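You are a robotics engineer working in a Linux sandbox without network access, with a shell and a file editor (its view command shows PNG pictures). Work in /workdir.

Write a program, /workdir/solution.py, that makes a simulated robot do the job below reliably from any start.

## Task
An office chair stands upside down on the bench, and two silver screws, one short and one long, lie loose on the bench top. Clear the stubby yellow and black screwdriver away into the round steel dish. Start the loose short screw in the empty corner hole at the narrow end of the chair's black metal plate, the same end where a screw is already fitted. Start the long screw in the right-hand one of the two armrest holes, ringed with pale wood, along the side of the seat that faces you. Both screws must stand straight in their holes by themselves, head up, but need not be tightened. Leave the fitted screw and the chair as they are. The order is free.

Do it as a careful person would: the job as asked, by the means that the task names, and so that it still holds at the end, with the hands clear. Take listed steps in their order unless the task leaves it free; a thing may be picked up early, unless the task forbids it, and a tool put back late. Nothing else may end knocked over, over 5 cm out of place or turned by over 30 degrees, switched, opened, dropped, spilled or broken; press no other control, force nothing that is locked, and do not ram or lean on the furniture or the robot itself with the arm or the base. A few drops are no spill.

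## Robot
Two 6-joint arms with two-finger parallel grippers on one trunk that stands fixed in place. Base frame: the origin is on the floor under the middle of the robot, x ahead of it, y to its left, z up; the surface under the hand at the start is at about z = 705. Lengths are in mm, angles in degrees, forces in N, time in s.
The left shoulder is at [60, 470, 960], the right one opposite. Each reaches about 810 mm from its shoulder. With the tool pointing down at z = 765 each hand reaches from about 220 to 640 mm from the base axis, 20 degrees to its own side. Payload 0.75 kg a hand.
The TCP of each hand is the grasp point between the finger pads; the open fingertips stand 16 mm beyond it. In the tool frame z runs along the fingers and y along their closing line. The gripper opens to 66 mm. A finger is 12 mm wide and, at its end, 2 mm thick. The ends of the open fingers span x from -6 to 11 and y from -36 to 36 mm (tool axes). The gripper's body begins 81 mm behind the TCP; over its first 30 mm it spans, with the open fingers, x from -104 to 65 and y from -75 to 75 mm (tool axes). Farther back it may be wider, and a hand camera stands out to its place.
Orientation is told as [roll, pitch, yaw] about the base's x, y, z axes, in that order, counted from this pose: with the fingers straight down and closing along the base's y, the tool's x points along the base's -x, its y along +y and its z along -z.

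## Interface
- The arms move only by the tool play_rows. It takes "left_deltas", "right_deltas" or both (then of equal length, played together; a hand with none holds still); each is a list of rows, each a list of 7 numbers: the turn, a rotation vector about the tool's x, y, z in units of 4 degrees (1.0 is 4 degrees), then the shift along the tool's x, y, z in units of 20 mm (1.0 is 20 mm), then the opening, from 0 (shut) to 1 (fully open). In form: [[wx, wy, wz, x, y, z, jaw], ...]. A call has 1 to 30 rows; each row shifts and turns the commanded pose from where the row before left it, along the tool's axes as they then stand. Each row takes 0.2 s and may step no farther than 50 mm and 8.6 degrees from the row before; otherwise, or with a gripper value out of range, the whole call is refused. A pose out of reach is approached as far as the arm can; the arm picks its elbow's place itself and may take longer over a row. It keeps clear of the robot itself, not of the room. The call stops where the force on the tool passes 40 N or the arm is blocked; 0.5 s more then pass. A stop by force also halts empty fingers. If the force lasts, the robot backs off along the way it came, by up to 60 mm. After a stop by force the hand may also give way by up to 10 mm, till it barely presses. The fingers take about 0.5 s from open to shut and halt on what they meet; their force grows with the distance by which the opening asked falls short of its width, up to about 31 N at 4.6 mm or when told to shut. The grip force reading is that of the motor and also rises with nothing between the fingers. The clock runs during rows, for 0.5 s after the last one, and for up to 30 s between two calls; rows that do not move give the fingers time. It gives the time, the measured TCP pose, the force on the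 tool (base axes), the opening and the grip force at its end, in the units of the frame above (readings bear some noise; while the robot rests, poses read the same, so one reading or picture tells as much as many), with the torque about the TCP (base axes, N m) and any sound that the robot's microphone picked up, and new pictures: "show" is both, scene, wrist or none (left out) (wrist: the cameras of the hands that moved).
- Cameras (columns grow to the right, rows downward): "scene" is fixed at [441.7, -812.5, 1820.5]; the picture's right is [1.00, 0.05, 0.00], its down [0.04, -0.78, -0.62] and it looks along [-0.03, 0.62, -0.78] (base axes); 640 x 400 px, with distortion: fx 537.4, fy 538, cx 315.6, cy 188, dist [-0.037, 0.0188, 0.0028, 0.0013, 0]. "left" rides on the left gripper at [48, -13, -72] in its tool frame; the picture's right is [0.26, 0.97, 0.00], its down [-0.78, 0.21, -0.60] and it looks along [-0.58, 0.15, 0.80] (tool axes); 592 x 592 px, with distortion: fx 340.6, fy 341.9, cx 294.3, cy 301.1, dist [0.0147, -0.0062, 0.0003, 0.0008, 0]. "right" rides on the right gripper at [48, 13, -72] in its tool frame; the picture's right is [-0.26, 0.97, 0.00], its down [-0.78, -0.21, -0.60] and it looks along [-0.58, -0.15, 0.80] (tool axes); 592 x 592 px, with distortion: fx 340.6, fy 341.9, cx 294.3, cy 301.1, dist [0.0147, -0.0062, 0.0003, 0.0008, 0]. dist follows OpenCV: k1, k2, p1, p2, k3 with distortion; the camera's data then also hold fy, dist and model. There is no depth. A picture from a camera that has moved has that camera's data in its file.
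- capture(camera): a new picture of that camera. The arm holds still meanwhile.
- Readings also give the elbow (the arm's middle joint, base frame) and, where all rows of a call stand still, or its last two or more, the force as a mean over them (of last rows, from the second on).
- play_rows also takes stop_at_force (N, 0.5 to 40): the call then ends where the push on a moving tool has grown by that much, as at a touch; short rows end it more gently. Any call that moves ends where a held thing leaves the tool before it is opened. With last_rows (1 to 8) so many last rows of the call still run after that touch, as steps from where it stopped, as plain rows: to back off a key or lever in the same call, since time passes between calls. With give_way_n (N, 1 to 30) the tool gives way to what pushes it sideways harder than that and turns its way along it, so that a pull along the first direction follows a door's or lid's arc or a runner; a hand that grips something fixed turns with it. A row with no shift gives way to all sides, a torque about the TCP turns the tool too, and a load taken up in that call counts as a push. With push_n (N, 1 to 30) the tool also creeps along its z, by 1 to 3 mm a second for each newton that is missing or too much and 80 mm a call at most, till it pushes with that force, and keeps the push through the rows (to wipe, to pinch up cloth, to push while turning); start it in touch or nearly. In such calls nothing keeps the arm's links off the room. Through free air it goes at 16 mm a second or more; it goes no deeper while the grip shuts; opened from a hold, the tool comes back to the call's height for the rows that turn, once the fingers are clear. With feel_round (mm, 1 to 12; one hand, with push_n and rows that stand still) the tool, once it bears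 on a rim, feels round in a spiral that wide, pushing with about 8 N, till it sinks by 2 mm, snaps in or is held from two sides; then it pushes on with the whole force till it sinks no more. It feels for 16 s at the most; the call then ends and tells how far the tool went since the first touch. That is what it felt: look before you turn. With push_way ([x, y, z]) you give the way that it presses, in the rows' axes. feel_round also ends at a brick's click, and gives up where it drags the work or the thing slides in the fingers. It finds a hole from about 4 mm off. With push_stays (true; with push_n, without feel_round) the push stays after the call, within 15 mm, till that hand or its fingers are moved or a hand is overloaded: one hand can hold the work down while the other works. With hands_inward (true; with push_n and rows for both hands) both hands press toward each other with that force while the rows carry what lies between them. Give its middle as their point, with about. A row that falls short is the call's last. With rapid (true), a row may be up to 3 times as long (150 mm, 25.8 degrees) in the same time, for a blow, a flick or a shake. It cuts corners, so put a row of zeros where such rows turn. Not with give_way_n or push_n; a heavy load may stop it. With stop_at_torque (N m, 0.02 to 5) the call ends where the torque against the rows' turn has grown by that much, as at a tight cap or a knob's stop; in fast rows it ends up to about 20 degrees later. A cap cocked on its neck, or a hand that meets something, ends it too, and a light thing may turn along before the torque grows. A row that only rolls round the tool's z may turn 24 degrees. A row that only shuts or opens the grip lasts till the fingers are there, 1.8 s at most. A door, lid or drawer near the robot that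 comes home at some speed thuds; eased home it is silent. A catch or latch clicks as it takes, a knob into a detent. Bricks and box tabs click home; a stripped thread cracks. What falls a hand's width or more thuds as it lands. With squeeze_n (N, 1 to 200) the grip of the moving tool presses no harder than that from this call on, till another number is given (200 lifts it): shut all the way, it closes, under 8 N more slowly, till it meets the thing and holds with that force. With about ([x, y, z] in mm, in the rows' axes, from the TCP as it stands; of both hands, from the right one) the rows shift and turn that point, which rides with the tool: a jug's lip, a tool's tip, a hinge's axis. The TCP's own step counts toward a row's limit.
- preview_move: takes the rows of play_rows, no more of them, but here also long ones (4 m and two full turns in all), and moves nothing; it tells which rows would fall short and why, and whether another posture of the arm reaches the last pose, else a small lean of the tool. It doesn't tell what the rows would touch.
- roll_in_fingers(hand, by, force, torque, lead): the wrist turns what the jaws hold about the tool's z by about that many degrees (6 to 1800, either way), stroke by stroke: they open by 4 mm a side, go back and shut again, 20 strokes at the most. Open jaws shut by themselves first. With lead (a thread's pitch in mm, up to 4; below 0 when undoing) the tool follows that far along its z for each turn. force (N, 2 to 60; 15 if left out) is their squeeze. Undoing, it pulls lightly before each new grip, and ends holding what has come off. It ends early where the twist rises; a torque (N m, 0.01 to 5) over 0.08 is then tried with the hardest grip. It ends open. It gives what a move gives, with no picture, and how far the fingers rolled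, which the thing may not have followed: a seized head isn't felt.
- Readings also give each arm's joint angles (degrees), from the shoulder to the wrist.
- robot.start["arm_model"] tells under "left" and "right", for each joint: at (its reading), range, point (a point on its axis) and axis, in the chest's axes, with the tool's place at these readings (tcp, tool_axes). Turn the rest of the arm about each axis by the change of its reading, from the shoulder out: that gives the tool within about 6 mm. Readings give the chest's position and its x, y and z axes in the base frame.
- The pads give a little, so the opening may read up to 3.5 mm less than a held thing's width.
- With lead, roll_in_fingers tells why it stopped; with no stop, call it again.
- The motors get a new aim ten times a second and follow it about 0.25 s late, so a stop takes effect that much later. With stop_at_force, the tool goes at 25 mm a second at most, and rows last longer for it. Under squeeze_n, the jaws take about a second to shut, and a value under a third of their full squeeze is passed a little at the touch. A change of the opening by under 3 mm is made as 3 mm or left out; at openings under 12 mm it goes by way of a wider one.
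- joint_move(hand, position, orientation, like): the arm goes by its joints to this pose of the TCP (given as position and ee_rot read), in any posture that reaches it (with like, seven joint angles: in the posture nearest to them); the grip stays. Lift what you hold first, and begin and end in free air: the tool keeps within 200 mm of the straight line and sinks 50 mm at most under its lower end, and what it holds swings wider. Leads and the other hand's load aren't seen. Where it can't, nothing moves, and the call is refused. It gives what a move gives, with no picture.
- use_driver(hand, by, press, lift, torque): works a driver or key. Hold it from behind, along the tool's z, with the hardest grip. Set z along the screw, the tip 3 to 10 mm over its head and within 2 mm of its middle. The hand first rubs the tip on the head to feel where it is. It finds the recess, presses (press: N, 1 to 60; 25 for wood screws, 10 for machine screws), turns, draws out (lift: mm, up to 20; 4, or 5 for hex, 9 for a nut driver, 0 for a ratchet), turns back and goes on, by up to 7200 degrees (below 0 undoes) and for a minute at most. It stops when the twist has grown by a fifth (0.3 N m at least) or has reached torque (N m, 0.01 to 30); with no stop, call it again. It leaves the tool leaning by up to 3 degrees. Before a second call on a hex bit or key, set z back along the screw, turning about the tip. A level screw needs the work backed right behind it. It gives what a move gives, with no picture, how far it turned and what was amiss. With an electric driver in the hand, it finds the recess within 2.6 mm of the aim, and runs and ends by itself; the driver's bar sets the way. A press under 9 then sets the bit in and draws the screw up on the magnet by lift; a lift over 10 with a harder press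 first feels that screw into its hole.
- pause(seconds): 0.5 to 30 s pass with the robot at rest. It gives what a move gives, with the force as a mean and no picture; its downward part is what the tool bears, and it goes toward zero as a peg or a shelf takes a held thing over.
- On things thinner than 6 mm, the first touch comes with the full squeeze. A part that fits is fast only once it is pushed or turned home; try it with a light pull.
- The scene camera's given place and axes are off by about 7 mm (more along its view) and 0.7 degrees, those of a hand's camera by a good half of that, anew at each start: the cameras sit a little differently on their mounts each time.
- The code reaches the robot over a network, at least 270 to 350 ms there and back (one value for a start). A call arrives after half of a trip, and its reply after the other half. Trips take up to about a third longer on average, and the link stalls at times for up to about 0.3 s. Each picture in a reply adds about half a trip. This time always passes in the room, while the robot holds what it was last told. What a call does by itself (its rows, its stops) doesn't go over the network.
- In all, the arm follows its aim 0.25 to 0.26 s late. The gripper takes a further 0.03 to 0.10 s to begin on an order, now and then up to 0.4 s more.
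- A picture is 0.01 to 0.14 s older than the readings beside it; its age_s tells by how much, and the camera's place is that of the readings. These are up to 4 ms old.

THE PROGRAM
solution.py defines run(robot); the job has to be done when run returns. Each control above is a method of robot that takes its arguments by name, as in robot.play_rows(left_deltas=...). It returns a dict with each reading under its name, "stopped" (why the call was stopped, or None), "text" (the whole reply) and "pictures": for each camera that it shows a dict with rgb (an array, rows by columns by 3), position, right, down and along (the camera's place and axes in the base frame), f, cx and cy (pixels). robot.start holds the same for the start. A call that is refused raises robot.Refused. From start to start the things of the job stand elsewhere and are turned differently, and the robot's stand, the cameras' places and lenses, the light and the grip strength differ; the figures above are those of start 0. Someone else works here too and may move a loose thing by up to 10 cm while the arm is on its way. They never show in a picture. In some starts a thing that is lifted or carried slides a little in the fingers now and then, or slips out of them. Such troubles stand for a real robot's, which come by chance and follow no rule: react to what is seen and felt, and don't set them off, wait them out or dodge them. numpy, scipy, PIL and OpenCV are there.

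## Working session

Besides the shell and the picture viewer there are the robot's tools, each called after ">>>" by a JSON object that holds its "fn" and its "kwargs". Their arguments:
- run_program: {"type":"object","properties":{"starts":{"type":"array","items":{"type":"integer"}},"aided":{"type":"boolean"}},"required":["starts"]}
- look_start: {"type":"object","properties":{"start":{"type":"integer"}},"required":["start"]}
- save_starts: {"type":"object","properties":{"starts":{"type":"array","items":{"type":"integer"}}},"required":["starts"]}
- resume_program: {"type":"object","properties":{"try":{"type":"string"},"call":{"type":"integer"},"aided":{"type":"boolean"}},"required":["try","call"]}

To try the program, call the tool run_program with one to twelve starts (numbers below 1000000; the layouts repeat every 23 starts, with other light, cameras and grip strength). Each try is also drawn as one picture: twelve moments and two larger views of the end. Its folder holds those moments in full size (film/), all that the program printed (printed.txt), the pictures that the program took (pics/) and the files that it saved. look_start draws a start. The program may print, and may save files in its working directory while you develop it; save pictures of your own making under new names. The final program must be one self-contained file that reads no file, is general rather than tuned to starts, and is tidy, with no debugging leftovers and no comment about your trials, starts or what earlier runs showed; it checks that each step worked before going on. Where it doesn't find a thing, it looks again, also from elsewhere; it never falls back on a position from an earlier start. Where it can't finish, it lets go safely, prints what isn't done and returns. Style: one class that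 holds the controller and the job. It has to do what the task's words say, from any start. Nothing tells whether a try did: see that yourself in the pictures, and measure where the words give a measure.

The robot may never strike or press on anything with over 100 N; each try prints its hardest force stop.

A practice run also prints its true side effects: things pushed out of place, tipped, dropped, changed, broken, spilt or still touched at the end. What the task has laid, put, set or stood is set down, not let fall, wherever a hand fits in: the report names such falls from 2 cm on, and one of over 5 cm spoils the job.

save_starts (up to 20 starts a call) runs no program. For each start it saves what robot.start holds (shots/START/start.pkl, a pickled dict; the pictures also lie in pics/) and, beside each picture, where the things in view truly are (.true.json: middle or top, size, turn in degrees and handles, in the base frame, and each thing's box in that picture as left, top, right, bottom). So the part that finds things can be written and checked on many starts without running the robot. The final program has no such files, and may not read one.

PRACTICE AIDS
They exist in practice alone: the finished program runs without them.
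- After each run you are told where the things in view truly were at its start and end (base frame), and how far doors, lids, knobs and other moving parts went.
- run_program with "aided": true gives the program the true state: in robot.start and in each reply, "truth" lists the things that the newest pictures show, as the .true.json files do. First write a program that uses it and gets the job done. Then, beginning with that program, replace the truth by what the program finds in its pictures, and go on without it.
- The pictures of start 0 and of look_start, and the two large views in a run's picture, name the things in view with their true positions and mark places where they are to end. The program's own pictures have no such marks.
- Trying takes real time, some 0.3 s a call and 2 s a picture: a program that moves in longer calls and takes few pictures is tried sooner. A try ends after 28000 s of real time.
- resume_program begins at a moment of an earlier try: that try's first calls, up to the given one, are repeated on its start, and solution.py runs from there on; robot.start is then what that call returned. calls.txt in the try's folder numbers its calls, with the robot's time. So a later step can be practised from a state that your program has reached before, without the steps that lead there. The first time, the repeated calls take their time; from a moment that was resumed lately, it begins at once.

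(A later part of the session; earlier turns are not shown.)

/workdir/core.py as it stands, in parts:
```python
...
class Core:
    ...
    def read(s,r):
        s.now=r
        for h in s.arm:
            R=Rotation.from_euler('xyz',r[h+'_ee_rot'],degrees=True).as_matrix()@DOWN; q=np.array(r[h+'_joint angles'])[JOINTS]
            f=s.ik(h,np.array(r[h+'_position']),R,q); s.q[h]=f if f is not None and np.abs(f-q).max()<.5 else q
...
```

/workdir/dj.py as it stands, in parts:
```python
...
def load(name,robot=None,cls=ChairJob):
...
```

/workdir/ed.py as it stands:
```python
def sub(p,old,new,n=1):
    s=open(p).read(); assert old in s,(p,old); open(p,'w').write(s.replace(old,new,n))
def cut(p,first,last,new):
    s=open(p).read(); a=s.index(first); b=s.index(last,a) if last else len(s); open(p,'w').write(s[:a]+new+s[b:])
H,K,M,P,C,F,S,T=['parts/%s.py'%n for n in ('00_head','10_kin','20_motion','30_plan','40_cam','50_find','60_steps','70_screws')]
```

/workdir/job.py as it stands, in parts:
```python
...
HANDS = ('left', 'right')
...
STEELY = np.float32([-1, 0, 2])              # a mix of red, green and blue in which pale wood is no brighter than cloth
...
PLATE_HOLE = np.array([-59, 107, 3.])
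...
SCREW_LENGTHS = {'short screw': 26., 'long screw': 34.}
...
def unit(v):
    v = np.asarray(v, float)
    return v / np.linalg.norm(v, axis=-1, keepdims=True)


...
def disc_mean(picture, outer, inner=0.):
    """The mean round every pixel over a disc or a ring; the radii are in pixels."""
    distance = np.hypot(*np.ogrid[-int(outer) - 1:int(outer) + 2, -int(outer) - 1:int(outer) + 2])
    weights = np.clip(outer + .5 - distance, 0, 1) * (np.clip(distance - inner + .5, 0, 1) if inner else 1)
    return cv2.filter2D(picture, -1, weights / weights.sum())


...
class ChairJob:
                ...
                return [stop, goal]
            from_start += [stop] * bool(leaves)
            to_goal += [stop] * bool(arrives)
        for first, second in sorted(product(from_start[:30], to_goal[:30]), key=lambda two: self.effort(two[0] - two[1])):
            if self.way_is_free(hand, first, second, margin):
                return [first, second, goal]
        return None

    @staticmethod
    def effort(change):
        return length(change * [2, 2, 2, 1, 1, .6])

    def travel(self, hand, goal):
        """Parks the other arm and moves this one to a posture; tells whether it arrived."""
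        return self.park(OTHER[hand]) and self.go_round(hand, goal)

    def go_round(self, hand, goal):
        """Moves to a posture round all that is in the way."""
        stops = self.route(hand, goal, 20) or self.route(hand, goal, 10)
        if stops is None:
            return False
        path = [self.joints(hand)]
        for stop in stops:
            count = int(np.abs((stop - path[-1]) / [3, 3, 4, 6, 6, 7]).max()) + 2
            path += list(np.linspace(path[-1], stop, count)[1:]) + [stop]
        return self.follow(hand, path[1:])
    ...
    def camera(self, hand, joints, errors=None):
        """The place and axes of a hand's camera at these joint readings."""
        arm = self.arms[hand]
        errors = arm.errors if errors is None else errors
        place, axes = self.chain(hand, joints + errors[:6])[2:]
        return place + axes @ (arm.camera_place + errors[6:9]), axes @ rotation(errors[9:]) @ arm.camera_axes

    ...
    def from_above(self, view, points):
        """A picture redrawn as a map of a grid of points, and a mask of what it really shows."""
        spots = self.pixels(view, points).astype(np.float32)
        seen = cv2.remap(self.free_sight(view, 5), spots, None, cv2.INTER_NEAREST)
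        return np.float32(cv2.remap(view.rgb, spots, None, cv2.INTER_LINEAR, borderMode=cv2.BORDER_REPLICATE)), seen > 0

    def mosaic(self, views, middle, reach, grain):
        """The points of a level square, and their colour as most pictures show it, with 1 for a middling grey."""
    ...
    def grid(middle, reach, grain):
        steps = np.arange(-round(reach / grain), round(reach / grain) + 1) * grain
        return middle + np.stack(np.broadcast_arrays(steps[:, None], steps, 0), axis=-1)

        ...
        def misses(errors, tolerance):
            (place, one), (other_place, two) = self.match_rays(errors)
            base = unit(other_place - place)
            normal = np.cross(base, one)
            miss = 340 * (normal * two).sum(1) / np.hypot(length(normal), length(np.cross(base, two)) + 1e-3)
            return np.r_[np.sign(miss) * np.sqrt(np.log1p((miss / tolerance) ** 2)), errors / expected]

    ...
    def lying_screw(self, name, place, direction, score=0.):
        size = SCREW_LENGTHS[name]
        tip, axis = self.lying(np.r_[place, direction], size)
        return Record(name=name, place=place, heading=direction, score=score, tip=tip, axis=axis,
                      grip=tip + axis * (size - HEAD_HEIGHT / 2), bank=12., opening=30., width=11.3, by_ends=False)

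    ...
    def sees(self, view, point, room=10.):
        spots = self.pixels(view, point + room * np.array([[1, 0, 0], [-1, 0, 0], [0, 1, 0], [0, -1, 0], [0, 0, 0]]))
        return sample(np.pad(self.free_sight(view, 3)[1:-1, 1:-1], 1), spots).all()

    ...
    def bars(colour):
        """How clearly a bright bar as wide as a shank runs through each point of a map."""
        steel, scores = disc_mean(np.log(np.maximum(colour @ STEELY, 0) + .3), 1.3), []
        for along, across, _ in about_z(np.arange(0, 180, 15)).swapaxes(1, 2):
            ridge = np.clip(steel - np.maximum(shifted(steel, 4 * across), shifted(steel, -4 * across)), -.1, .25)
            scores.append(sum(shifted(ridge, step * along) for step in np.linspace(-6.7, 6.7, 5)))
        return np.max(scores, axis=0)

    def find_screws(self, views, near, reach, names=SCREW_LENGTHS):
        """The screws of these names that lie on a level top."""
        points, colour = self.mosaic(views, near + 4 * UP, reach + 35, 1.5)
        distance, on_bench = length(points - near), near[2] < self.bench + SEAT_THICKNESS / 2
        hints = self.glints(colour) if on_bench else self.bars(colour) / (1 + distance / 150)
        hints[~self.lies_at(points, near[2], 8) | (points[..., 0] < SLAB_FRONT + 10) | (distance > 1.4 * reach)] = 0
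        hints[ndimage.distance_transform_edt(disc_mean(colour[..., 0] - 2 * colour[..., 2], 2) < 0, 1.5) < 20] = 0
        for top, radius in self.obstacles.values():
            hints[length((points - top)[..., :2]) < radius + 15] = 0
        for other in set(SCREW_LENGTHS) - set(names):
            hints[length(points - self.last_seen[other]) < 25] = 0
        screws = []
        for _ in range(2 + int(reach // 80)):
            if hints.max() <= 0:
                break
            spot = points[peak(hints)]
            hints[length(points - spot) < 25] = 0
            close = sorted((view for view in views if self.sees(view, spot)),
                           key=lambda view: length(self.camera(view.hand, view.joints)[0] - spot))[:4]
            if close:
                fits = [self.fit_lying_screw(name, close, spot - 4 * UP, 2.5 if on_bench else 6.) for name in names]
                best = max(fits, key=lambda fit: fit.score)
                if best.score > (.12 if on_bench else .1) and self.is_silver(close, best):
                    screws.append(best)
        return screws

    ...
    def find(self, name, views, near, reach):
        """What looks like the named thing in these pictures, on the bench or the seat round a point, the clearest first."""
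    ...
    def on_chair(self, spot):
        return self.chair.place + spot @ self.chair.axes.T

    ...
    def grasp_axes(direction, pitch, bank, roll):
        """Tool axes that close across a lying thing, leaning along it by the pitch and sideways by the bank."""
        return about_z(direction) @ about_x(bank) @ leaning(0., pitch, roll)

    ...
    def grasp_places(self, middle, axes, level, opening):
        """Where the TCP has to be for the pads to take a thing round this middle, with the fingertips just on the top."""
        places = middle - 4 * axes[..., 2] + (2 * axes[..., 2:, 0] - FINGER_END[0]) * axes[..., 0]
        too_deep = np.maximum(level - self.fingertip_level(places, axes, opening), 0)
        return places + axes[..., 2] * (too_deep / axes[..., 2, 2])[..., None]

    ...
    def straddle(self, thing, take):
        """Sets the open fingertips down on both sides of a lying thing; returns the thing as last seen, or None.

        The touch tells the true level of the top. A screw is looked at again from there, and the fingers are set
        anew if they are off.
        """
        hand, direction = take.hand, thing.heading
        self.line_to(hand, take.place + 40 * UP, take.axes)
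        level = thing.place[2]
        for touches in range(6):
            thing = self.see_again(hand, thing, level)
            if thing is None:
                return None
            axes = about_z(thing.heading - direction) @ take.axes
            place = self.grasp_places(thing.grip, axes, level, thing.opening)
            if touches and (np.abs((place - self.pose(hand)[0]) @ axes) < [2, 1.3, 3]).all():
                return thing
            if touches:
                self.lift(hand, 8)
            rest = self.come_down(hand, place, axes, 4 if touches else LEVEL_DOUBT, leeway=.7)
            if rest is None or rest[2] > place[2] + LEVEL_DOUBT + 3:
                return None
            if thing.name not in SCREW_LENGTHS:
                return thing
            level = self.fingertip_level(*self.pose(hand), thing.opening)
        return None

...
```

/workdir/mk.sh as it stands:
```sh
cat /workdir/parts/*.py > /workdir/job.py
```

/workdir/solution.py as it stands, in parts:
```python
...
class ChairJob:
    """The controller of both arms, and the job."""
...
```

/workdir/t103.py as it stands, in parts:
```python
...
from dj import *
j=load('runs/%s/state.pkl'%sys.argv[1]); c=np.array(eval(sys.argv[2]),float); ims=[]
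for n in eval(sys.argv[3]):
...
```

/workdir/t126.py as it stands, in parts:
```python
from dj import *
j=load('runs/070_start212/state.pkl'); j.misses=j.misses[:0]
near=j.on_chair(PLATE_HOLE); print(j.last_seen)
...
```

```bash
cd /workdir && cp runs/067_start210/solution.py solution.py; d=$(ls -d runs/07*_start212 | tail -1); echo $d; grep -v "find\|sink\|sight_head" $d/log.txt | cut -c1-200 | head -120
```

```text
runs/072_start212
  calibrate = None @30 0s
survey = None @38 101s
MARK survey call 38
plan_insertions = [{hand=right place=[575.9,-190.6,813.4] cost=7.71 entry=[42.9,58.2,43.1,-47.3,85.9,101.6] grip=[2.4,-0.,11.3] berth=18.00}] @38 0s
>locate short screw @38
locate = {name=short screw place=[574.6,-184.9,785.] heading=138.76 score=0.22 tip=[564.9,-176.4,788.] axis=[0.74,-0.65,0.15] grip=[582.8,-192.,791.6] by_ends=False} @41 16s
>lay_handy  @41
  plan_transfer = [{name=short screw place=[574.6,-184.9,785.] heading=138.76 score=0.22 tip=[564.9,-176.4,788.] axis=[0.74,-0.65,0.15] grip=[582.8,-192.,791.6] by_ends=False}, {hand=right place=[578.
  >pick_up  @41
    set_jaws[30.00] = 29.90 @43 1s
      see_again = {name=short screw place=[578.1,-188.9,785.] heading=141.66 score=0.20 tip=[568.,-180.9,788.] axis=[0.78,-0.61,0.15] grip=[586.6,-195.6,791.6] by_ends=False} @45 2s
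      come_down[[582.3,-191.1,803.9]] = [583.2,-191.6,805.] @66 27s
      see_again = {name=short screw place=[574.7,-186.1,785.9] heading=145.24 score=0.10 tip=[564.1,-178.8,789.] axis=[0.81,-0.56,0.15] grip=[583.6,-192.3,792.6] by_ends=False} @67 2s
      come_down[[579.,-188.1,804.9]] = [580.6,-188.5,804.8] @83 20s
      see_again = {name=short screw place=[569.8,-182.2,785.7] heading=141.11 score=0.10 tip=[559.8,-174.1,788.7] axis=[0.77,-0.62,0.15] grip=[578.3,-189.,792.3] by_ends=False} @84 3s
      come_down[[574.,-184.5,804.6]] = [576.1,-185.7,804.6] @98 23s
      see_again = {name=short screw place=[568.1,-182.2,785.4] heading=131.98 score=0.11 tip=[559.5,-172.7,788.4] axis=[0.66,-0.73,0.15] grip=[575.3,-190.3,792.1] by_ends=False} @99 2s
      come_down[[571.8,-185.1,804.3]] = [573.9,-184.3,805.2] @113 25s
      see_again = {name=short screw place=[567.,-179.9,786.2] heading=129.35 score=0.10 tip=[558.8,-169.9,789.2] axis=[0.63,-0.76,0.15] grip=[573.9,-188.3,792.8] by_ends=False} @114 3s
      come_down[[570.6,-182.9,805.1]] = [572.,-182.3,807.] @132 33s
      see_again = {name=short screw place=[563.2,-174.8,787.8] heading=126.28 score=0.08 tip=[555.6,-164.4,790.8] axis=[0.59,-0.8,0.15] grip=[569.7,-183.6,794.5] by_ends=False} @133 3s
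      come_down[[566.7,-178.,806.7]] = [568.8,-180.7,807.2] @147 20s
    straddle = None @147 179s
    set_jaws[30.00] = 29.90 @148 3s
    set_jaws[66.00] = 66.00 @150 1s
  pick_up = None @150 193s
lay_handy = None @150 193s
ATTEMPT (namespace(name='short screw', place=array([ 574.6 , -184.85,  785.  ]), heading=np.float64(138.75553441076772), score=np.float32(0.22217984), tip=array([ 564.93, -176.38,  788.02]), axis=arra
       [ 0.53,  0.62, -0.58],
       [-0.74,  0.  , -0.68]]), cost=np.float64(7.710791661036398), entry=array([ 42.88,  58.21,  43.09, -47.28,  85.91, 101.6 ]), grip=array([ 2.38, -0.  , 11.29]), berth=18.0)]) None
MARK c150 call 150
plan_insertions = [{hand=right place=[575.9,-190.6,813.4] cost=10.21 entry=[42.9,58.2,43.1,-47.3,85.9,101.6] grip=[2.4,-0.,11.3] berth=18.00}] @150 0s
>locate short screw @150
locate = {name=short screw place=[576.9,-187.5,785.] heading=-36.54 score=0.25 tip=[587.2,-195.1,788.] axis=[-0.79,0.59,0.15] grip=[568.2,-181.,791.6] by_ends=False} @153 9s
>lay_handy  @153
  plan_transfer = [{name=short screw place=[576.9,-187.5,785.] heading=-36.54 score=0.25 tip=[587.2,-195.1,788.] axis=[-0.79,0.59,0.15] grip=[568.2,-181.,791.6] by_ends=False}, {hand=right place=[559.
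  >pick_up  @153
    set_jaws[30.00] = 29.90 @156 1s
      see_again = {name=short screw place=[573.4,-184.9,785.] heading=-41.37 score=0.18 tip=[583.1,-193.4,788.] axis=[-0.74,0.65,0.15] grip=[565.3,-177.7,791.6] by_ends=False} @158 1s
      come_down[[557.4,-172.7,805.9]] = [558.9,-173.4,805.9] @180 29s
      see_again = None @181 2s
    straddle = None @181 34s
    set_jaws[30.00] = 29.90 @182 3s
    set_jaws[66.00] = 66.00 @184 1s
  pick_up = None @184 50s
lay_handy = None @184 50s
ATTEMPT (namespace(name='short screw', place=array([ 576.9 , -187.48,  785.  ]), heading=np.float64(-36.542680363915686), score=np.float32(0.25326115), tip=array([ 587.22, -195.13,  788.02]), axis=arr
       [ 0.53,  0.62, -0.58],
       [-0.74,  0.  , -0.68]]), cost=np.float64(10.210791661036398), entry=array([ 42.88,  58.21,  43.09, -47.28,  85.91, 101.6 ]), grip=array([ 2.38, -0.  , 11.29]), berth=18.0)]) None
MARK c184 call 184
plan_insertions = [{hand=right place=[575.9,-190.6,813.4] cost=10.21 entry=[42.9,58.2,43.1,-47.3,85.9,101.6] grip=[2.4,-0.,11.3] berth=18.00}] @184 0s
>locate short screw @184
locate = {name=short screw place=[574.7,-185.2,785.] heading=138.33 score=0.28 tip=[565.1,-176.6,788.] axis=[0.74,-0.66,0.15] grip=[582.8,-192.4,791.6] by_ends=False} @186 7s
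>lay_handy  @186
  plan_transfer = [{name=short screw place=[574.7,-185.2,785.] heading=138.33 score=0.28 tip=[565.1,-176.6,788.] axis=[0.74,-0.66,0.15] grip=[582.8,-192.4,791.6] by_ends=False}, {hand=right place=[578
  >pick_up  @186
    set_jaws[30.00] = 29.90 @188 1s
      see_again = {name=short screw place=[578.2,-188.9,785.] heading=141.31 score=0.22 tip=[568.1,-180.9,788.] axis=[0.77,-0.62,0.15] grip=[586.7,-195.7,791.6] by_ends=False} @190 2s
      come_down[[582.3,-191.1,803.9]] = [583.7,-191.,804.9] @210 26s
      see_again = {name=short screw place=[569.1,-182.6,785.8] heading=132.18 score=0.10 tip=[560.5,-173.1,788.9] axis=[0.66,-0.73,0.15] grip=[576.4,-190.7,792.5] by_ends=False} @211 3s
      come_down[[572.9,-185.5,804.7]] = [573.8,-184.8,805.4] @225 27s
      see_again = {name=short screw place=[566.7,-179.6,786.4] heading=129.39 score=0.10 tip=[558.5,-169.7,789.4] axis=[0.63,-0.76,0.15] grip=[573.6,-188.,793.] by_ends=False} @226 3s
      come_down[[570.3,-182.6,805.3]] = [570.3,-181.8,807.4] @240 21s
      see_again = {name=short screw place=[564.,-174.4,788.5] heading=127.19 score=0.11 tip=[556.2,-164.1,791.5] axis=[0.6,-0.79,0.15] grip=[570.5,-183.,795.1] by_ends=False} @241 3s
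      come_down[[567.5,-177.5,807.4]] = [568.6,-179.2,807.2] @253 21s
      see_again = {name=short screw place=[561.7,-170.1,788.3] heading=126.09 score=0.09 tip=[554.2,-159.7,791.4] axis=[0.58,-0.8,0.15] grip=[568.1,-178.9,795.] by_ends=False} @254 3s
      come_down[[565.2,-173.3,807.3]] = [565.,-175.,804.4] @271 15s
      see_again = None @272 3s
    straddle = None @272 138s
    set_jaws[30.00] = 29.90 @273 3s
    set_jaws[66.00] = 66.00 @275 1s
  pick_up = None @275 152s
lay_handy = None @275 152s
ATTEMPT (namespace(name='short screw', place=array([ 574.67, -185.16,  785.  ]), heading=np.float64(138.32560112380148), score=np.float32(0.27986172), tip=array([ 565.07, -176.62,  788.02]), axis=arra
       [ 0.53,  0.62, -0.58],
       [-0.74,  0.  , -0.68]]), cost=np.float64(10.210791661036398), entry=array([ 42.88,  58.21,  43.09, -47.28,  85.91, 101.6 ]), grip=array([ 2.38, -0.  , 11.29]), berth=18.0)]) None
MARK c275 call 275
plan_insertions = [{hand=right place=[575.9,-190.6,813.4] cost=12.71 entry=[42.9,58.2,43.1,-47.3,85.9,101.6] grip=[2.4,-0.,11.3] berth=18.00}] @275 0s
>locate short screw @275
locate = {name=short screw place=[616.7,-135.9,785.] heading=315.83 score=0.17 tip=[625.9,-144.8,788.] axis=[-0.71,0.69,0.15] grip=[608.9,-128.3,791.6] by_ends=False} @277 7s
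>lay_handy  @277
  plan_transfer = [{name=short screw place=[616.7,-135.9,785.] heading=315.83 score=0.17 tip=[625.9,-144.8,788.] axis=[-0.71,0.69,0.15] grip=[608.9,-128.3,791.6] by_ends=False}, {hand=right place=[601
  >pick_up  @277
    set_jaws[30.00] = 29.90 @279 1s
      see_again = None @281 2s
    straddle = None @281 3s
    set_jaws[30.00] = 29.90 @282 1s
    set_jaws[66.00] = 66.00 @284 1s
  pick_up = None @284 14s
lay_handy = None @284 15s
ATTEMPT (namespace(name='short screw', place=array([ 616.68, -135.88,  785.  ]), heading=np.float64(315.82580733257106), score=np.float32(0.16644736), tip=array([ 625.9 , -144.83,  788.02]), axis=arra
       [ 0.53,  0.62, -0.58],
       [-0.74,  0.  , -0.68]]), cost=np.float64(12.710791661036398), entry=array([ 42.88,  58.21,  43.09, -47.28,  85.91, 101.6 ]), grip=array([ 2.38, -0.  , 11.29]), berth=18.0)]) None
MARK c284 call 284
plan_insertions = [{hand=right place=[575.9,-190.6,813.4] cost=12.71 entry=[42.9,58.2,43.1,-47.3,85.9,101.6] grip=[2.4,-0.,11.3] berth=18.00}] @284 0s
>locate short screw @284
locate = {name=short screw place=[671.2,-186.6,785.] heading=330.50 score=0.21 tip=[682.3,-193.,788.] axis=[-0.86,0.49,0.15] grip=[661.7,-181.3,791.6] by_ends=False} @287 10s
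>lay_handy  @287
  plan_transfer = [{name=short screw place=[671.2,-186.6,785.] heading=330.50 score=0.21 tip=[682.3,-193.,788.] axis=[-0.86,0.49,0.15] grip=[661.7,-181.3,791.6] by_ends=False}, {hand=right place=[648.
  >pick_up  @287
    set_jaws[30.00] = 29.90 @290 1s
      see_again = None @292 2s
    straddle = None @292 3s
    set_jaws[30.00] = 29.90 @293 1s
    set_jaws[66.00] = 66.00 @295 1s
  pick_up = None @295 16s
lay_handy = None @295 17s
ATTEMPT (namespace(name='short screw', place=array([ 671.16, -186.63,  785.  ]), heading=np.float64(330.5020369793428), score=np.float32(0.2131844), tip=array([ 682.35, -192.95,  788.02]), axis=array(
       [ 0.53,  0.62, -0.58],
       [-0.74,  0.  , -0.68]]), cost=np.float64(12.710791661036398), entry=array([ 42.88,  58.21,  43.09, -47.28,  85.91, 101.6 ]), grip=array([ 2.38, -0.  , 11.29]), berth=18.0)]) None
MARK c295 call 295
plan_insertions = [{hand=right place=[575.9,-190.6,813.4] cost=12.71 entry=[42.9,58.2,43.1,-47.3,85.9,101.6] grip=[2.4,-0.,11.3] berth=18.00}] @295 0s
>locate short screw @295
locate = {name=short screw place=[663.5,-177.6,785.] heading=150.22 score=0.27 tip=[652.3,-171.3,788.] axis=[0.86,-0.49,0.15] grip=[672.9,-183.,791.6] by_ends=False} @297 7s
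>lay_handy  @297
ATTEMPT (namespace(name='short screw', place=array([ 663.46, -177.63,  785.  ]), heading=np.float64(150.21710847217614), score=np.float32(0.26817438), tip=array([ 652.3 , -171.25,  788.02]), axis=arra
       [ 0.53,  0.62, -0.58],
       [-0.74,  0.  , -0.68]]), cost=np.float64(12.710791661036398), entry=array([ 42.88,  58.21,  43.09, -47.28,  85.91, 101.6 ]), grip=array([ 2.38, -0.  , 11.29]), berth=18.0)]) no hand can move th
MARK c297 call 297
plan_insertions = [{hand=right place=[575.9,-190.6,813.4] cost=12.71 entry=[42.9,58.2,43.1,-47.3,85.9,101.6] grip=[2.4,-0.,11.3] berth=18.00}] @297 0s
```

```bash
cd /workdir && grep -v "find\|sink\|sight_head\|^  *\[ *-\?[0-9]\|ATTEMPT\|MARK\|plan_ins" runs/072_start212/log.txt | cut -c1-190 | tail -32; cat > t127.py <<'E'
from dj import *
j=load('runs/072_start212/state.pkl'); ims=[]; P=np.array([655,-170,795.])
for k in range(17,len(j.all)):
    v=j.all[k]
    if j.sees(v,P,5):
        pts=j.grid(np.array([630,-170,792.]),110,1.); im,seen=j.from_above(v,pts); im=np.uint8(im*seen[...,None])[...,::-1].copy()
        cv2.putText(im,'%d'%v.call,(3,14),0,.5,(0,255,0)); ims.append(im)
print(len(ims)); ims=ims[:21]
while len(ims)%7: ims.append(ims[0]*0)
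cv2.imwrite('m.png',np.vstack([np.hstack(ims[i:i+7]) for i in range(0,len(ims),7)]))
E
python t127.py
```

```text
>locate short screw @295
locate = {name=short screw place=[663.5,-177.6,785.] heading=150.22 score=0.27 tip=[652.3,-171.3,788.] axis=[0.86,-0.49,0.15] grip=[672.9,-183.,791.6] by_ends=False} @297 7s
>lay_handy  @297
>locate short screw @297
locate = {name=short screw place=[658.9,-176.4,785.] heading=149.49 score=0.26 tip=[647.9,-169.8,788.] axis=[0.85,-0.5,0.15] grip=[668.3,-181.9,791.6] by_ends=False} @299 6s
>lay_handy  @299
>locate short screw @299
locate = {name=short screw place=[670.2,-186.8,785.] heading=-171.16 score=0.26 tip=[657.5,-188.8,788.] axis=[0.98,0.15,0.15] grip=[681.,-185.1,791.6] by_ends=False} @301 6s
>lay_handy  @301
  plan_transfer = [{name=short screw place=[670.2,-186.8,785.] heading=-171.16 score=0.26 tip=[657.5,-188.8,788.] axis=[0.98,0.15,0.15] grip=[681.,-185.1,791.6] by_ends=False}, {hand=right p
  >pick_up  @301
    set_jaws[30.00] = 29.90 @303 1s
      see_again = {name=short screw place=[655.3,-174.9,785.] heading=-174.99 score=0.09 tip=[642.5,-176.,788.] axis=[0.98,0.09,0.15] grip=[666.1,-174.,791.6] by_ends=False} @305 2s
      come_down[[650.7,-168.7,807.8]] = [650.8,-169.8,808.3] @325 44s
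      see_again = None @326 3s
    straddle = None @326 51s
    set_jaws[30.00] = 29.90 @327 4s
    set_jaws[66.00] = 66.00 @329 1s
  pick_up = None @329 68s
lay_handy = None @329 69s
>locate short screw @329
locate = {name=short screw place=[653.7,-164.1,785.] heading=127.00 score=0.13 tip=[646.,-153.8,788.] axis=[0.59,-0.79,0.15] grip=[660.3,-172.8,791.6] by_ends=False} @331 9s
>lay_handy  @331
  plan_transfer = [{name=short screw place=[653.7,-164.1,785.] heading=127.00 score=0.13 tip=[646.,-153.8,788.] axis=[0.59,-0.79,0.15] grip=[660.3,-172.8,791.6] by_ends=False}, {hand=right p
  >pick_up  @331
    set_jaws[30.00] = 29.90 @333 1s
      see_again = None @335 2s
    straddle = None @335 3s
    set_jaws[30.00] = 29.90 @336 2s
    set_jaws[66.00] = 66.00 @338 1s
  pick_up = None @338 14s
lay_handy = None @338 15s
19
```

View /workdir/m.png

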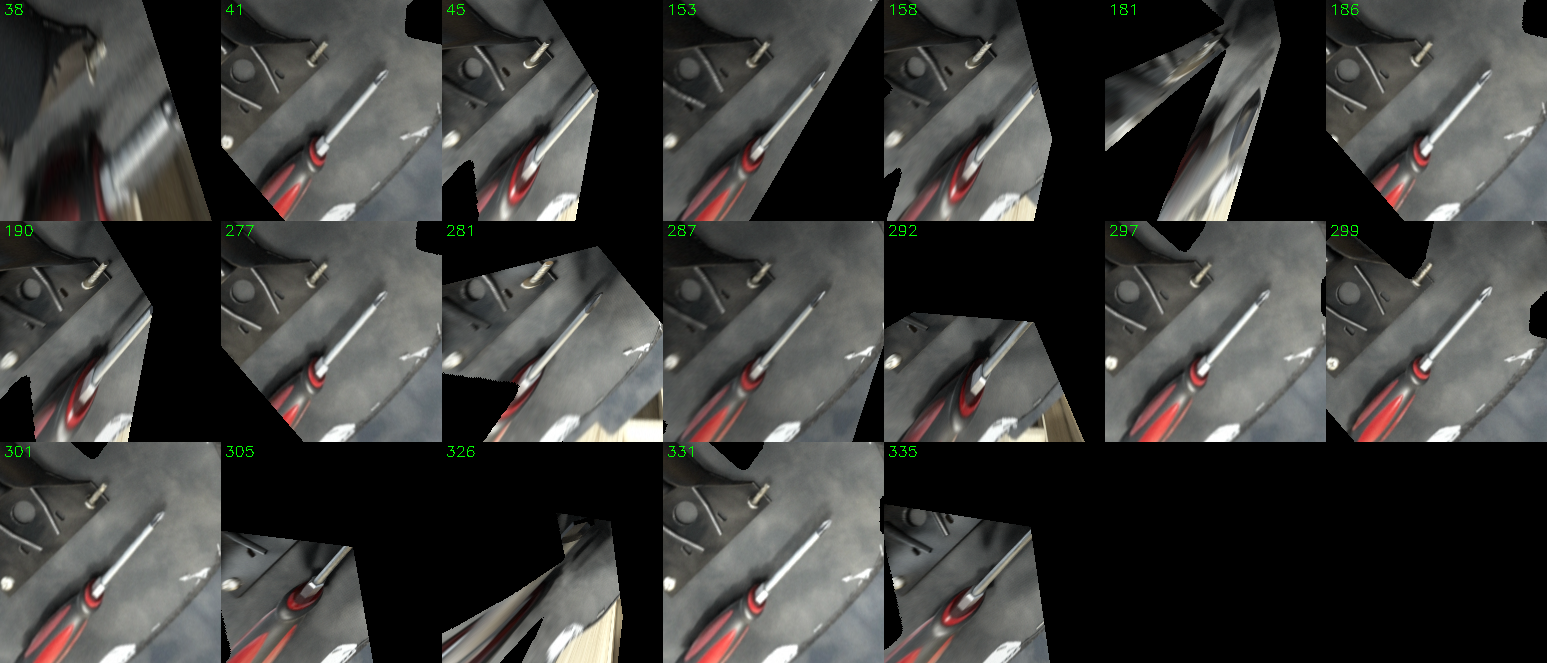

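```bash
cd /workdir && cat > e5.py <<'E'
from ed import *
sub(F,'''    def find_screws(self, views, near, reach, names=SCREW_LENGTHS):
''','''    @staticmethod
    def near_long_bars(colour):
        """The points of a map that are near something narrow and bright which is longer than any screw."""
        steel = np.float32(np.log(np.maximum(colour @ STEELY, 0) + .3))
        labels = ndimage.label(cv2.morphologyEx(disc_mean(steel, 1), cv2.MORPH_TOPHAT, np.ones((11, 11))) > .4)[0]
        spans = [1.5 * np.hypot(*(side.stop - side.start for side in box)) for box in ndimage.find_objects(labels)]
        return ndimage.binary_dilation((np.r_[0, spans] > 65)[labels], iterations=10)

    def find_screws(self, views, near, reach, names=SCREW_LENGTHS):
''')
sub(F,"self.bars(colour) / (1 + distance / 150)","self.bars(colour) * ~self.near_long_bars(colour) / (1 + distance / 150)")
sub(S,'''        The touch tells the true level of the top. A screw is looked at again from there, and the fingers are set
        anew if they are off.
''','''        The touch tells the true level of the top. A screw is looked at again from there, unless the camera is too low
        to tell how far away it is, and the fingers are set anew if they are off.
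''')
sub(S,'''            if thing.name not in SCREW_LENGTHS:
                return thing
''','''            eye = self.camera(hand, self.arms[hand].joints)[0]
            if thing.name not in SCREW_LENGTHS or unit(eye - thing.grip)[2] < .33:
                return thing
''')
E
python e5.py && sh mk.sh && awk 'length>128' job.py; cat > t128.py <<'E'
from dj import *
import glob,re
# elevation of the camera for typical grasps
j=load('runs/072_start212/state.pkl'); s=j.lying_screw('short screw',np.array([400,0,705.]),0.)
for pitch,roll in ((34,180),(36,180),(40,180),(44,180),(48,180)):
  for bank in (0,12):
    ax=j.grasp_axes(0.,pitch,bank,roll); p=j.grasp_places(s.grip,ax,705.,30); print(pitch,bank,[round(float(unit(p+ax@j.arms[h].camera_place-s.grip)[2]),2) for h in HANDS],end='; ')
print()
ims=[]
for r,ks in (('072_start212',None),('070_start212',(18,23,30,34))):
    j=load('runs/%s/state.pkl'%r); j.misses=j.misses[:0]; near=j.on_chair(PLATE_HOLE)
    for k in ks or range(18,len(j.all)):
        v=j.all[k]
        if v.width<60 or not j.sees(v,near,5): continue
        f=j.find('short screw',[v],near,130); print(r,v.call,[(s.place.round(),round(s.heading),round(float(s.score),2)) for s in f[:3]])
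        pts,col=j.mosaic([v],np.r_[near[:2],789],165,1.5); im=np.uint8(np.clip(col*70,0,255))[...,::-1].copy(); m=j.near_long_bars(col); im[m,1]//=2; ims.append(im)
ims=ims[:14]
while len(ims)%7: ims.append(ims[0]*0)
cv2.imwrite('m.png',np.vstack([np.hstack(ims[i:i+7]) for i in range(0,len(ims),7)]))
E
python t128.py; grep -l "locate = {name=[a-z]* screw place=[^ ]*785" runs/0[56]*/log.txt
```

```text
34 0 [0.99, 0.99]; 34 12 [0.99, 0.94]; 36 0 [0.99, 0.98]; 36 12 [0.99, 0.93]; 40 0 [0.98, 0.97]; 40 12 [0.98, 0.92]; 44 0 [0.96, 0.95]; 44 12 [0.96, 0.9]; 48 0 [0.94, 0.93]; 48 12 [0.94, 0.88]; 
072_start212 41 [(array([ 575., -185.,  785.]), 140, 0.23), (array([ 627., -254.,  785.]), 70, 0.19)]
072_start212 153 [(array([ 577., -187.,  785.]), -37, 0.25), (array([ 604., -232.,  785.]), 32, 0.12)]
072_start212 186 [(array([ 575., -185.,  785.]), 138, 0.28), (array([ 596., -230.,  785.]), -132, 0.19), (array([ 627., -254.,  785.]), 71, 0.2)]
072_start212 277 [(array([ 575., -186.,  785.]), 138, 0.28), (array([ 626., -254.,  785.]), 70, 0.22), (array([ 591., -236.,  785.]), 50, 0.13)]
072_start212 287 [(array([ 576., -186.,  785.]), 145, 0.24), (array([ 601., -225.,  785.]), -1, 0.1)]
072_start212 297 [(array([ 575., -186.,  785.]), 144, 0.22), (array([ 591., -236.,  785.]), 52, 0.14)]
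072_start212 301 [(array([ 575., -186.,  785.]), 143, 0.28), (array([ 626., -254.,  785.]), 70, 0.19), (array([ 593., -231.,  785.]), -134, 0.13)]
072_start212 331 [(array([ 575., -185.,  785.]), 141, 0.25), (array([ 593., -234.,  785.]), 52, 0.14)]
070_start212 41 [(array([ 576., -187.,  785.]), -147, 0.15), (array([ 599., -232.,  785.]), -139, 0.16)]
070_start212 62 [(array([ 579., -184.,  785.]), 131, 0.29), (array([ 624., -261.,  785.]), 7, 0.17), (array([ 634., -255.,  785.]), 247, 0.14)]
070_start212 79 [(array([ 632., -255.,  785.]), 71, 0.19), (array([ 581., -242.,  785.]), 16, 0.14)]
070_start212 88 [(array([ 577., -184.,  785.]), 133, 0.36), (array([ 631., -256.,  785.]), 245, 0.14), (array([ 576., -255.,  785.]), 118, 0.11)]
runs/055_start25/log.txt
runs/055_start26/log.txt
runs/055_start28/log.txt
runs/059_start13/log.txt
runs/060_start1/log.txt
runs/060_start5/log.txt
runs/063_start81/log.txt
runs/064_start93/log.txt
runs/064_start95/log.txt
runs/065_start95/log.txt
```

View /workdir/m.png

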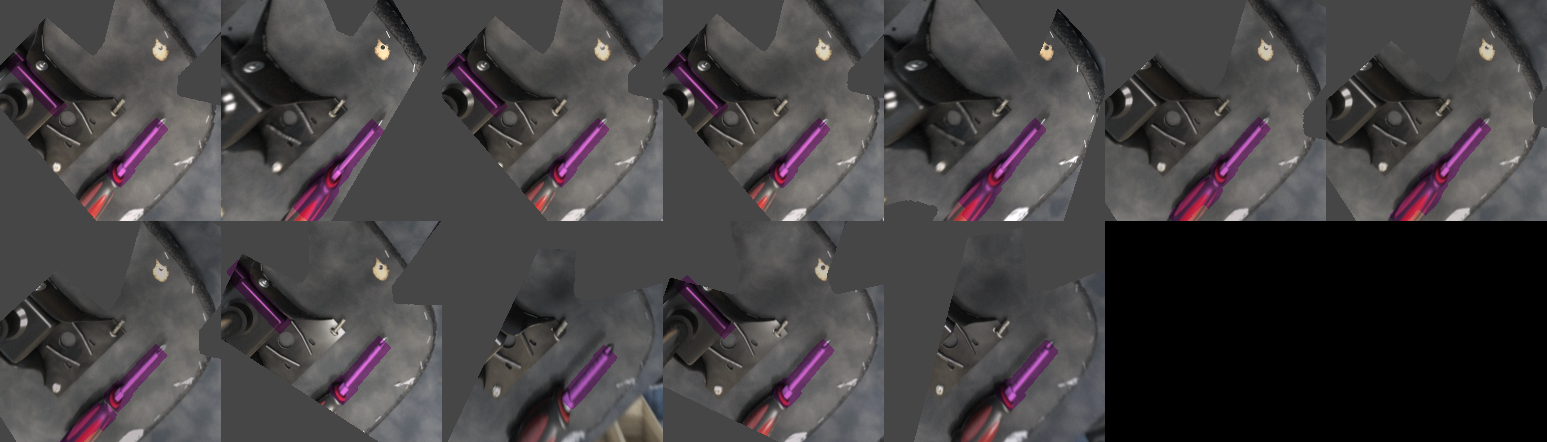

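```bash
cd /workdir && cat > t129.py <<'E'
from dj import *
import glob,re
for f in sorted(glob.glob('runs/0[56]*/log.txt')):
    txt=open(f).read(); hits=re.findall(r"find\[(\w+ screw), \[<view \w+ (\d+)>\]\] = \[\{name=\w+ screw place=\[([-\d.]+),([-\d.]+),785",txt)
    if not hits: continue
    try: j=load(f.replace('log.txt','state.pkl'))
    except Exception as e: print(f,e); continue
    j.misses=np.zeros((0,3)); j.obstacles={}
    for name,k,x,y in hits[:4]:
        p=np.array([float(x),float(y),785]); v=j.all[int(k)]; out=[]
        for mask in (lambda c: np.zeros(c.shape[:2],bool), ChairJob.near_long_bars):
            j.near_long_bars=mask; r=j.find(name,[v],p,130); out.append([(s.place.round(),round(s.heading),round(float(s.score),2)) for s in r[:1]])
        print(f[5:-8],name,p,((p-j.chair.place)@j.chair.axes).round(),out,flush=True)
E
timeout 500 python t129.py; cp ends.py solution.py
```

```text
055_start25 short screw [482.9  13.9 785. ] [-166.   98.    0.] [[(array([551.,  83., 785.]), -186, 0.16)], [(array([551.,  83., 785.]), -186, 0.16)]]
055_start25 short screw [ 555.4 -154.3  785. ] [-90. -69.   0.] [[], []]
055_start25 short screw [ 544.7 -172.3  785. ] [-101.  -87.    0.] [[(array([ 544., -175.,  785.]), 85, 0.13)], [(array([ 544., -175.,  785.]), 85, 0.13)]]
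055_start25 short screw [ 554.  -172.3  785. ] [-91. -87.   0.] [[(array([ 557., -174.,  785.]), 64, 0.11)], [(array([ 554., -173.,  785.]), 98, 0.15)]]
055_start26 long screw [639.1  86.4 785. ] [-56. 116.   0.] [[(array([608., 137., 785.]), -179, 0.12)], []]
055_start26 long screw [690.  147.5 785. ] [ -5. 178.   0.] [[(array([679., 146., 785.]), 9, 0.2)], []]
055_start26 long screw [816.6 204.4 785. ] [122. 234.   0.] [[(array([811., 204., 785.]), 165, 0.12)], [(array([814., 205., 785.]), 159, 0.11)]]
055_start26 long screw [772.7 236.4 785. ] [ 78. 266.   0.] [[(array([764., 227., 785.]), -117, 0.15)], [(array([623., 212., 785.]), -26, 0.15)]]
055_start28 long screw [ 327.2 -216.2  785. ] [-210.  -91.    0.] [[(array([ 400., -192.,  785.]), 220, 0.17)], [(array([ 400., -192.,  785.]), -140, 0.17)]]
055_start28 long screw [ 388.6 -198.7  785. ] [-183.  -33.    0.] [[(array([ 400., -192.,  785.]), -148, 0.19)], [(array([ 401., -192.,  785.]), -141, 0.16)]]
055_start28 long screw [ 492.3 -120.2  785. ] [-174.   97.    0.] [[(array([ 399., -191.,  785.]), 207, 0.15)], [(array([ 484., -117.,  785.]), 362, 0.14)]]
055_start28 long screw [ 489.5 -123.9  785. ] [-173.   93.    0.] [[(array([ 487., -118.,  785.]), 158, 0.11)], []]
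059_start13 short screw [ 460.6 -163.8  785. ] [-186.  -32.    0.] [[(array([ 300., -211.,  705.]), 62, 0.15)], [(array([ 300., -211.,  705.]), 62, 0.15)]]
059_start13 short screw [ 461.7 -165.8  785. ] [-185.  -34.    0.] [[], []]
059_start13 short screw [588.6 -44.3 785. ] [-60.  90.   0.] [[(array([668., -44., 785.]), -14, 0.13)], []]
060_start1 short screw [707.1  76.6 785. ] [ 61. 117.   0.] [[(array([617.,  63., 785.]), 327, 0.15)], [(array([604.,  64., 785.]), 181, 0.31)]]
060_start1 short screw [601.8  68.5 785. ] [-44. 107.   0.] [[(array([602.,  68., 785.]), 179, 0.27)], [(array([602.,  68., 785.]), -180, 0.27)]]
060_start1 short screw [601.8  67.8 785. ] [-44. 106.   0.] [[(array([602.,  68., 785.]), 178, 0.27)], [(array([602.,  68., 785.]), -182, 0.27)]]
060_start1 short screw [536.4  75.3 785. ] [-110.  112.    0.] [[(array([536.,  75., 785.]), 52, 0.22)], [(array([536.,  75., 785.]), 52, 0.22)]]
060_start5 short screw [ 579.2 -211.3  785. ] [-48. 107.   0.] [[(array([ 579., -211.,  785.]), -126, 0.37)], [(array([ 579., -211.,  785.]), -126, 0.37)]]
060_start5 long screw [ 376.2 -205.4  785. ] [-186.  -42.    0.] [[(array([ 378., -207.,  785.]), 39, 0.24)], [(array([ 378., -207.,  785.]), 39, 0.24)]]
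060_start5 short screw [ 741.7 -162.4  785. ] [ 21. 262.   0.] [[(array([ 742., -162.,  785.]), 114, 0.21)], [(array([ 742., -162.,  785.]), 114, 0.21)]]
063_start81 short screw [ 463.5 -119.9  785. ] [-185.  -32.    0.] [[(array([ 435., -169.,  785.]), 64, 0.1)], [(array([479.,   4., 785.]), 134, 0.12)]]
063_start81 short screw [779.8 156.  785. ] [141. 232.   0.] [[(array([677., 168., 785.]), 11, 0.19)], [(array([677., 168., 785.]), 11, 0.19)]]
063_start81 short screw [657.9  10.9 785. ] [14. 91.  0.] [[], []]
063_start81 short screw [569.8  84.6 785. ] [-71. 168.   0.] [[(array([631.,  90., 785.]), 2, 0.13)], [(array([577., 151., 785.]), -28, 0.16)]]
064_start93 short screw [571.4  75.9 785. ] [-70. 115.   0.] [[(array([572.,  76., 785.]), 82, 0.31)], [(array([572.,  76., 785.]), 82, 0.31)]]
064_start93 short screw [571.3  76.2 785. ] [-70. 115.   0.] [[(array([572.,  76., 785.]), 81, 0.39)], [(array([572.,  76., 785.]), 81, 0.39)]]
064_start93 short screw [570.1  78.4 785. ] [-71. 117.   0.] [[(array([570.,  78., 785.]), 80, 0.22)], [(array([570.,  78., 785.]), 80, 0.22)]]
064_start95 long screw [511.8 -77.5 785. ] [-180.  -44.    0.] [[(array([512., -79., 785.]), 110, 0.14)], [(array([512., -79., 785.]), 110, 0.14)]]
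064_start95 long screw [511.4 -77.6 785. ] [-181.  -45.    0.] [[(array([511., -79., 785.]), 108, 0.18)], [(array([511., -79., 785.]), 108, 0.17)]]
065_start95 long screw [510.  -78.3 785. ] [-182.  -45.    0.] [[(array([510., -78., 785.]), 103, 0.21)], [(array([510., -78., 785.]), 104, 0.21)]]
065_start95 long screw [510.3 -78.9 785. ] [-182.  -46.    0.] [[(array([510., -79., 785.]), 102, 0.21)], [(array([510., -79., 785.]), 102, 0.21)]]
```

>>> {"fn": "resume_program", "kwargs": {"try": "067_start212", "call": 2539}}

```text
start 212: the program ran to its end; ended at 5675 s after 867 calls; force stops 1, the hardest at 40 N; side effects: none; picture: runs/073_start212/film.png
truly, at the start (base frame, mm): stubby screwdriver middle [396.0, -191.0, 801.0], turned -62.0 degrees; screw dish middle [223.0, -42.0, 718.0], turned 61.0 degrees; short screw middle [447.0, 74.0, 710.0], turned -45.0 degrees; near left plate hole top [581.0, -184.0, 780.0], turned -147.0 degrees; long screw middle [368.0, 37.0, 710.0], turned -135.0 degrees; near right armrest hole top [385.0, -194.0, 780.0], turned -147.0 degrees; castor socket middle [260.0, -391.0, 1135.0], turned to 0.0 degrees (shut 0.0, open 360.0); castor middle [358.0, -66.0, 1167.0], turned -149.0 degrees; gas lift middle [547.0, -302.0, 1061.0], slid to -0.0 (shut -100.0, open 0.0); five-star base middle [547.0, -302.0, 1120.0], turned to -1.6 degrees (shut 0.0, open 360.0); tension knob middle [494.0, -354.0, 852.0], turned to 360.0 degrees (shut 0.0, open 1440.0); tilt housing middle [542.0, -307.0, 840.0], turned to -0.0 degrees (shut 0.0, open 12.0); tilt mechanism middle [551.0, -297.0, 803.0], turned -135.0 degrees; height lever middle [633.0, -353.0, 845.0], turned to -0.0 degrees (shut 0.0,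 open 12.0); chair seat middle [569.0, -305.0, 745.0], turned -147.0 degrees; castor middle [711.0, -71.0, 1167.0], turned -150.0 degrees
truly, at the end (base frame, mm): stubby screwdriver middle [207.0, -10.0, 730.0], turned -68.0 degrees; screw dish middle [225.0, -38.0, 718.0], turned 60.0 degrees; short screw middle [579.0, -184.0, 793.0], turned -93.0 degrees; near left plate hole top [581.0, -184.0, 780.0], turned -147.0 degrees; long screw middle [386.0, -195.0, 797.0], turned 3.0 degrees; near right armrest hole top [386.0, -194.0, 780.0], turned -147.0 degrees; castor socket middle [263.0, -398.0, 1134.0], turned to -0.0 degrees (shut 0.0, open 360.0); castor middle [352.0, -71.0, 1166.0], turned -147.0 degrees; tension knob middle [494.0, -354.0, 852.0], turned to 360.0 degrees (shut 0.0, open 1440.0); lint roller middle [116.0, -641.0, 731.0], turned -131.0 degrees; gas lift middle [547.0, -302.0, 1060.0], slid to -1.0 (shut -100.0, open 0.0); five-star base middle [547.0, -302.0, 1120.0], turned to -0.1 degrees (shut 0.0, open 360.0)
truly, parts that move: castor socket turns from 0 (shut) to 360 (open) degrees: 0 at the start, -0.5 to 0 on the way, -0 at the end; gas lift slides from -100 (shut) to 0 (open) mm: -0 at the start, -1 to -0 on the way, -1 at the end; five-star base turns from 0 (shut) to 360 (open) degrees: -1.6 at the start, -1.6 to -0.1 on the way, -0.1 at the end; tension knob turns from 0 (shut) to 1440 (open) degrees: 360 at the start, 360 to 360 on the way, 360 at the end; tilt housing turns from 0 (shut) to 12 (open) degrees: -0 at the start, -0 to -0 on the way, -0 at the end; height lever turns from 0 (shut) to 12 (open) degrees: -0 at the start, -0 to -0 on the way, -0 at the end
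1705 s
```

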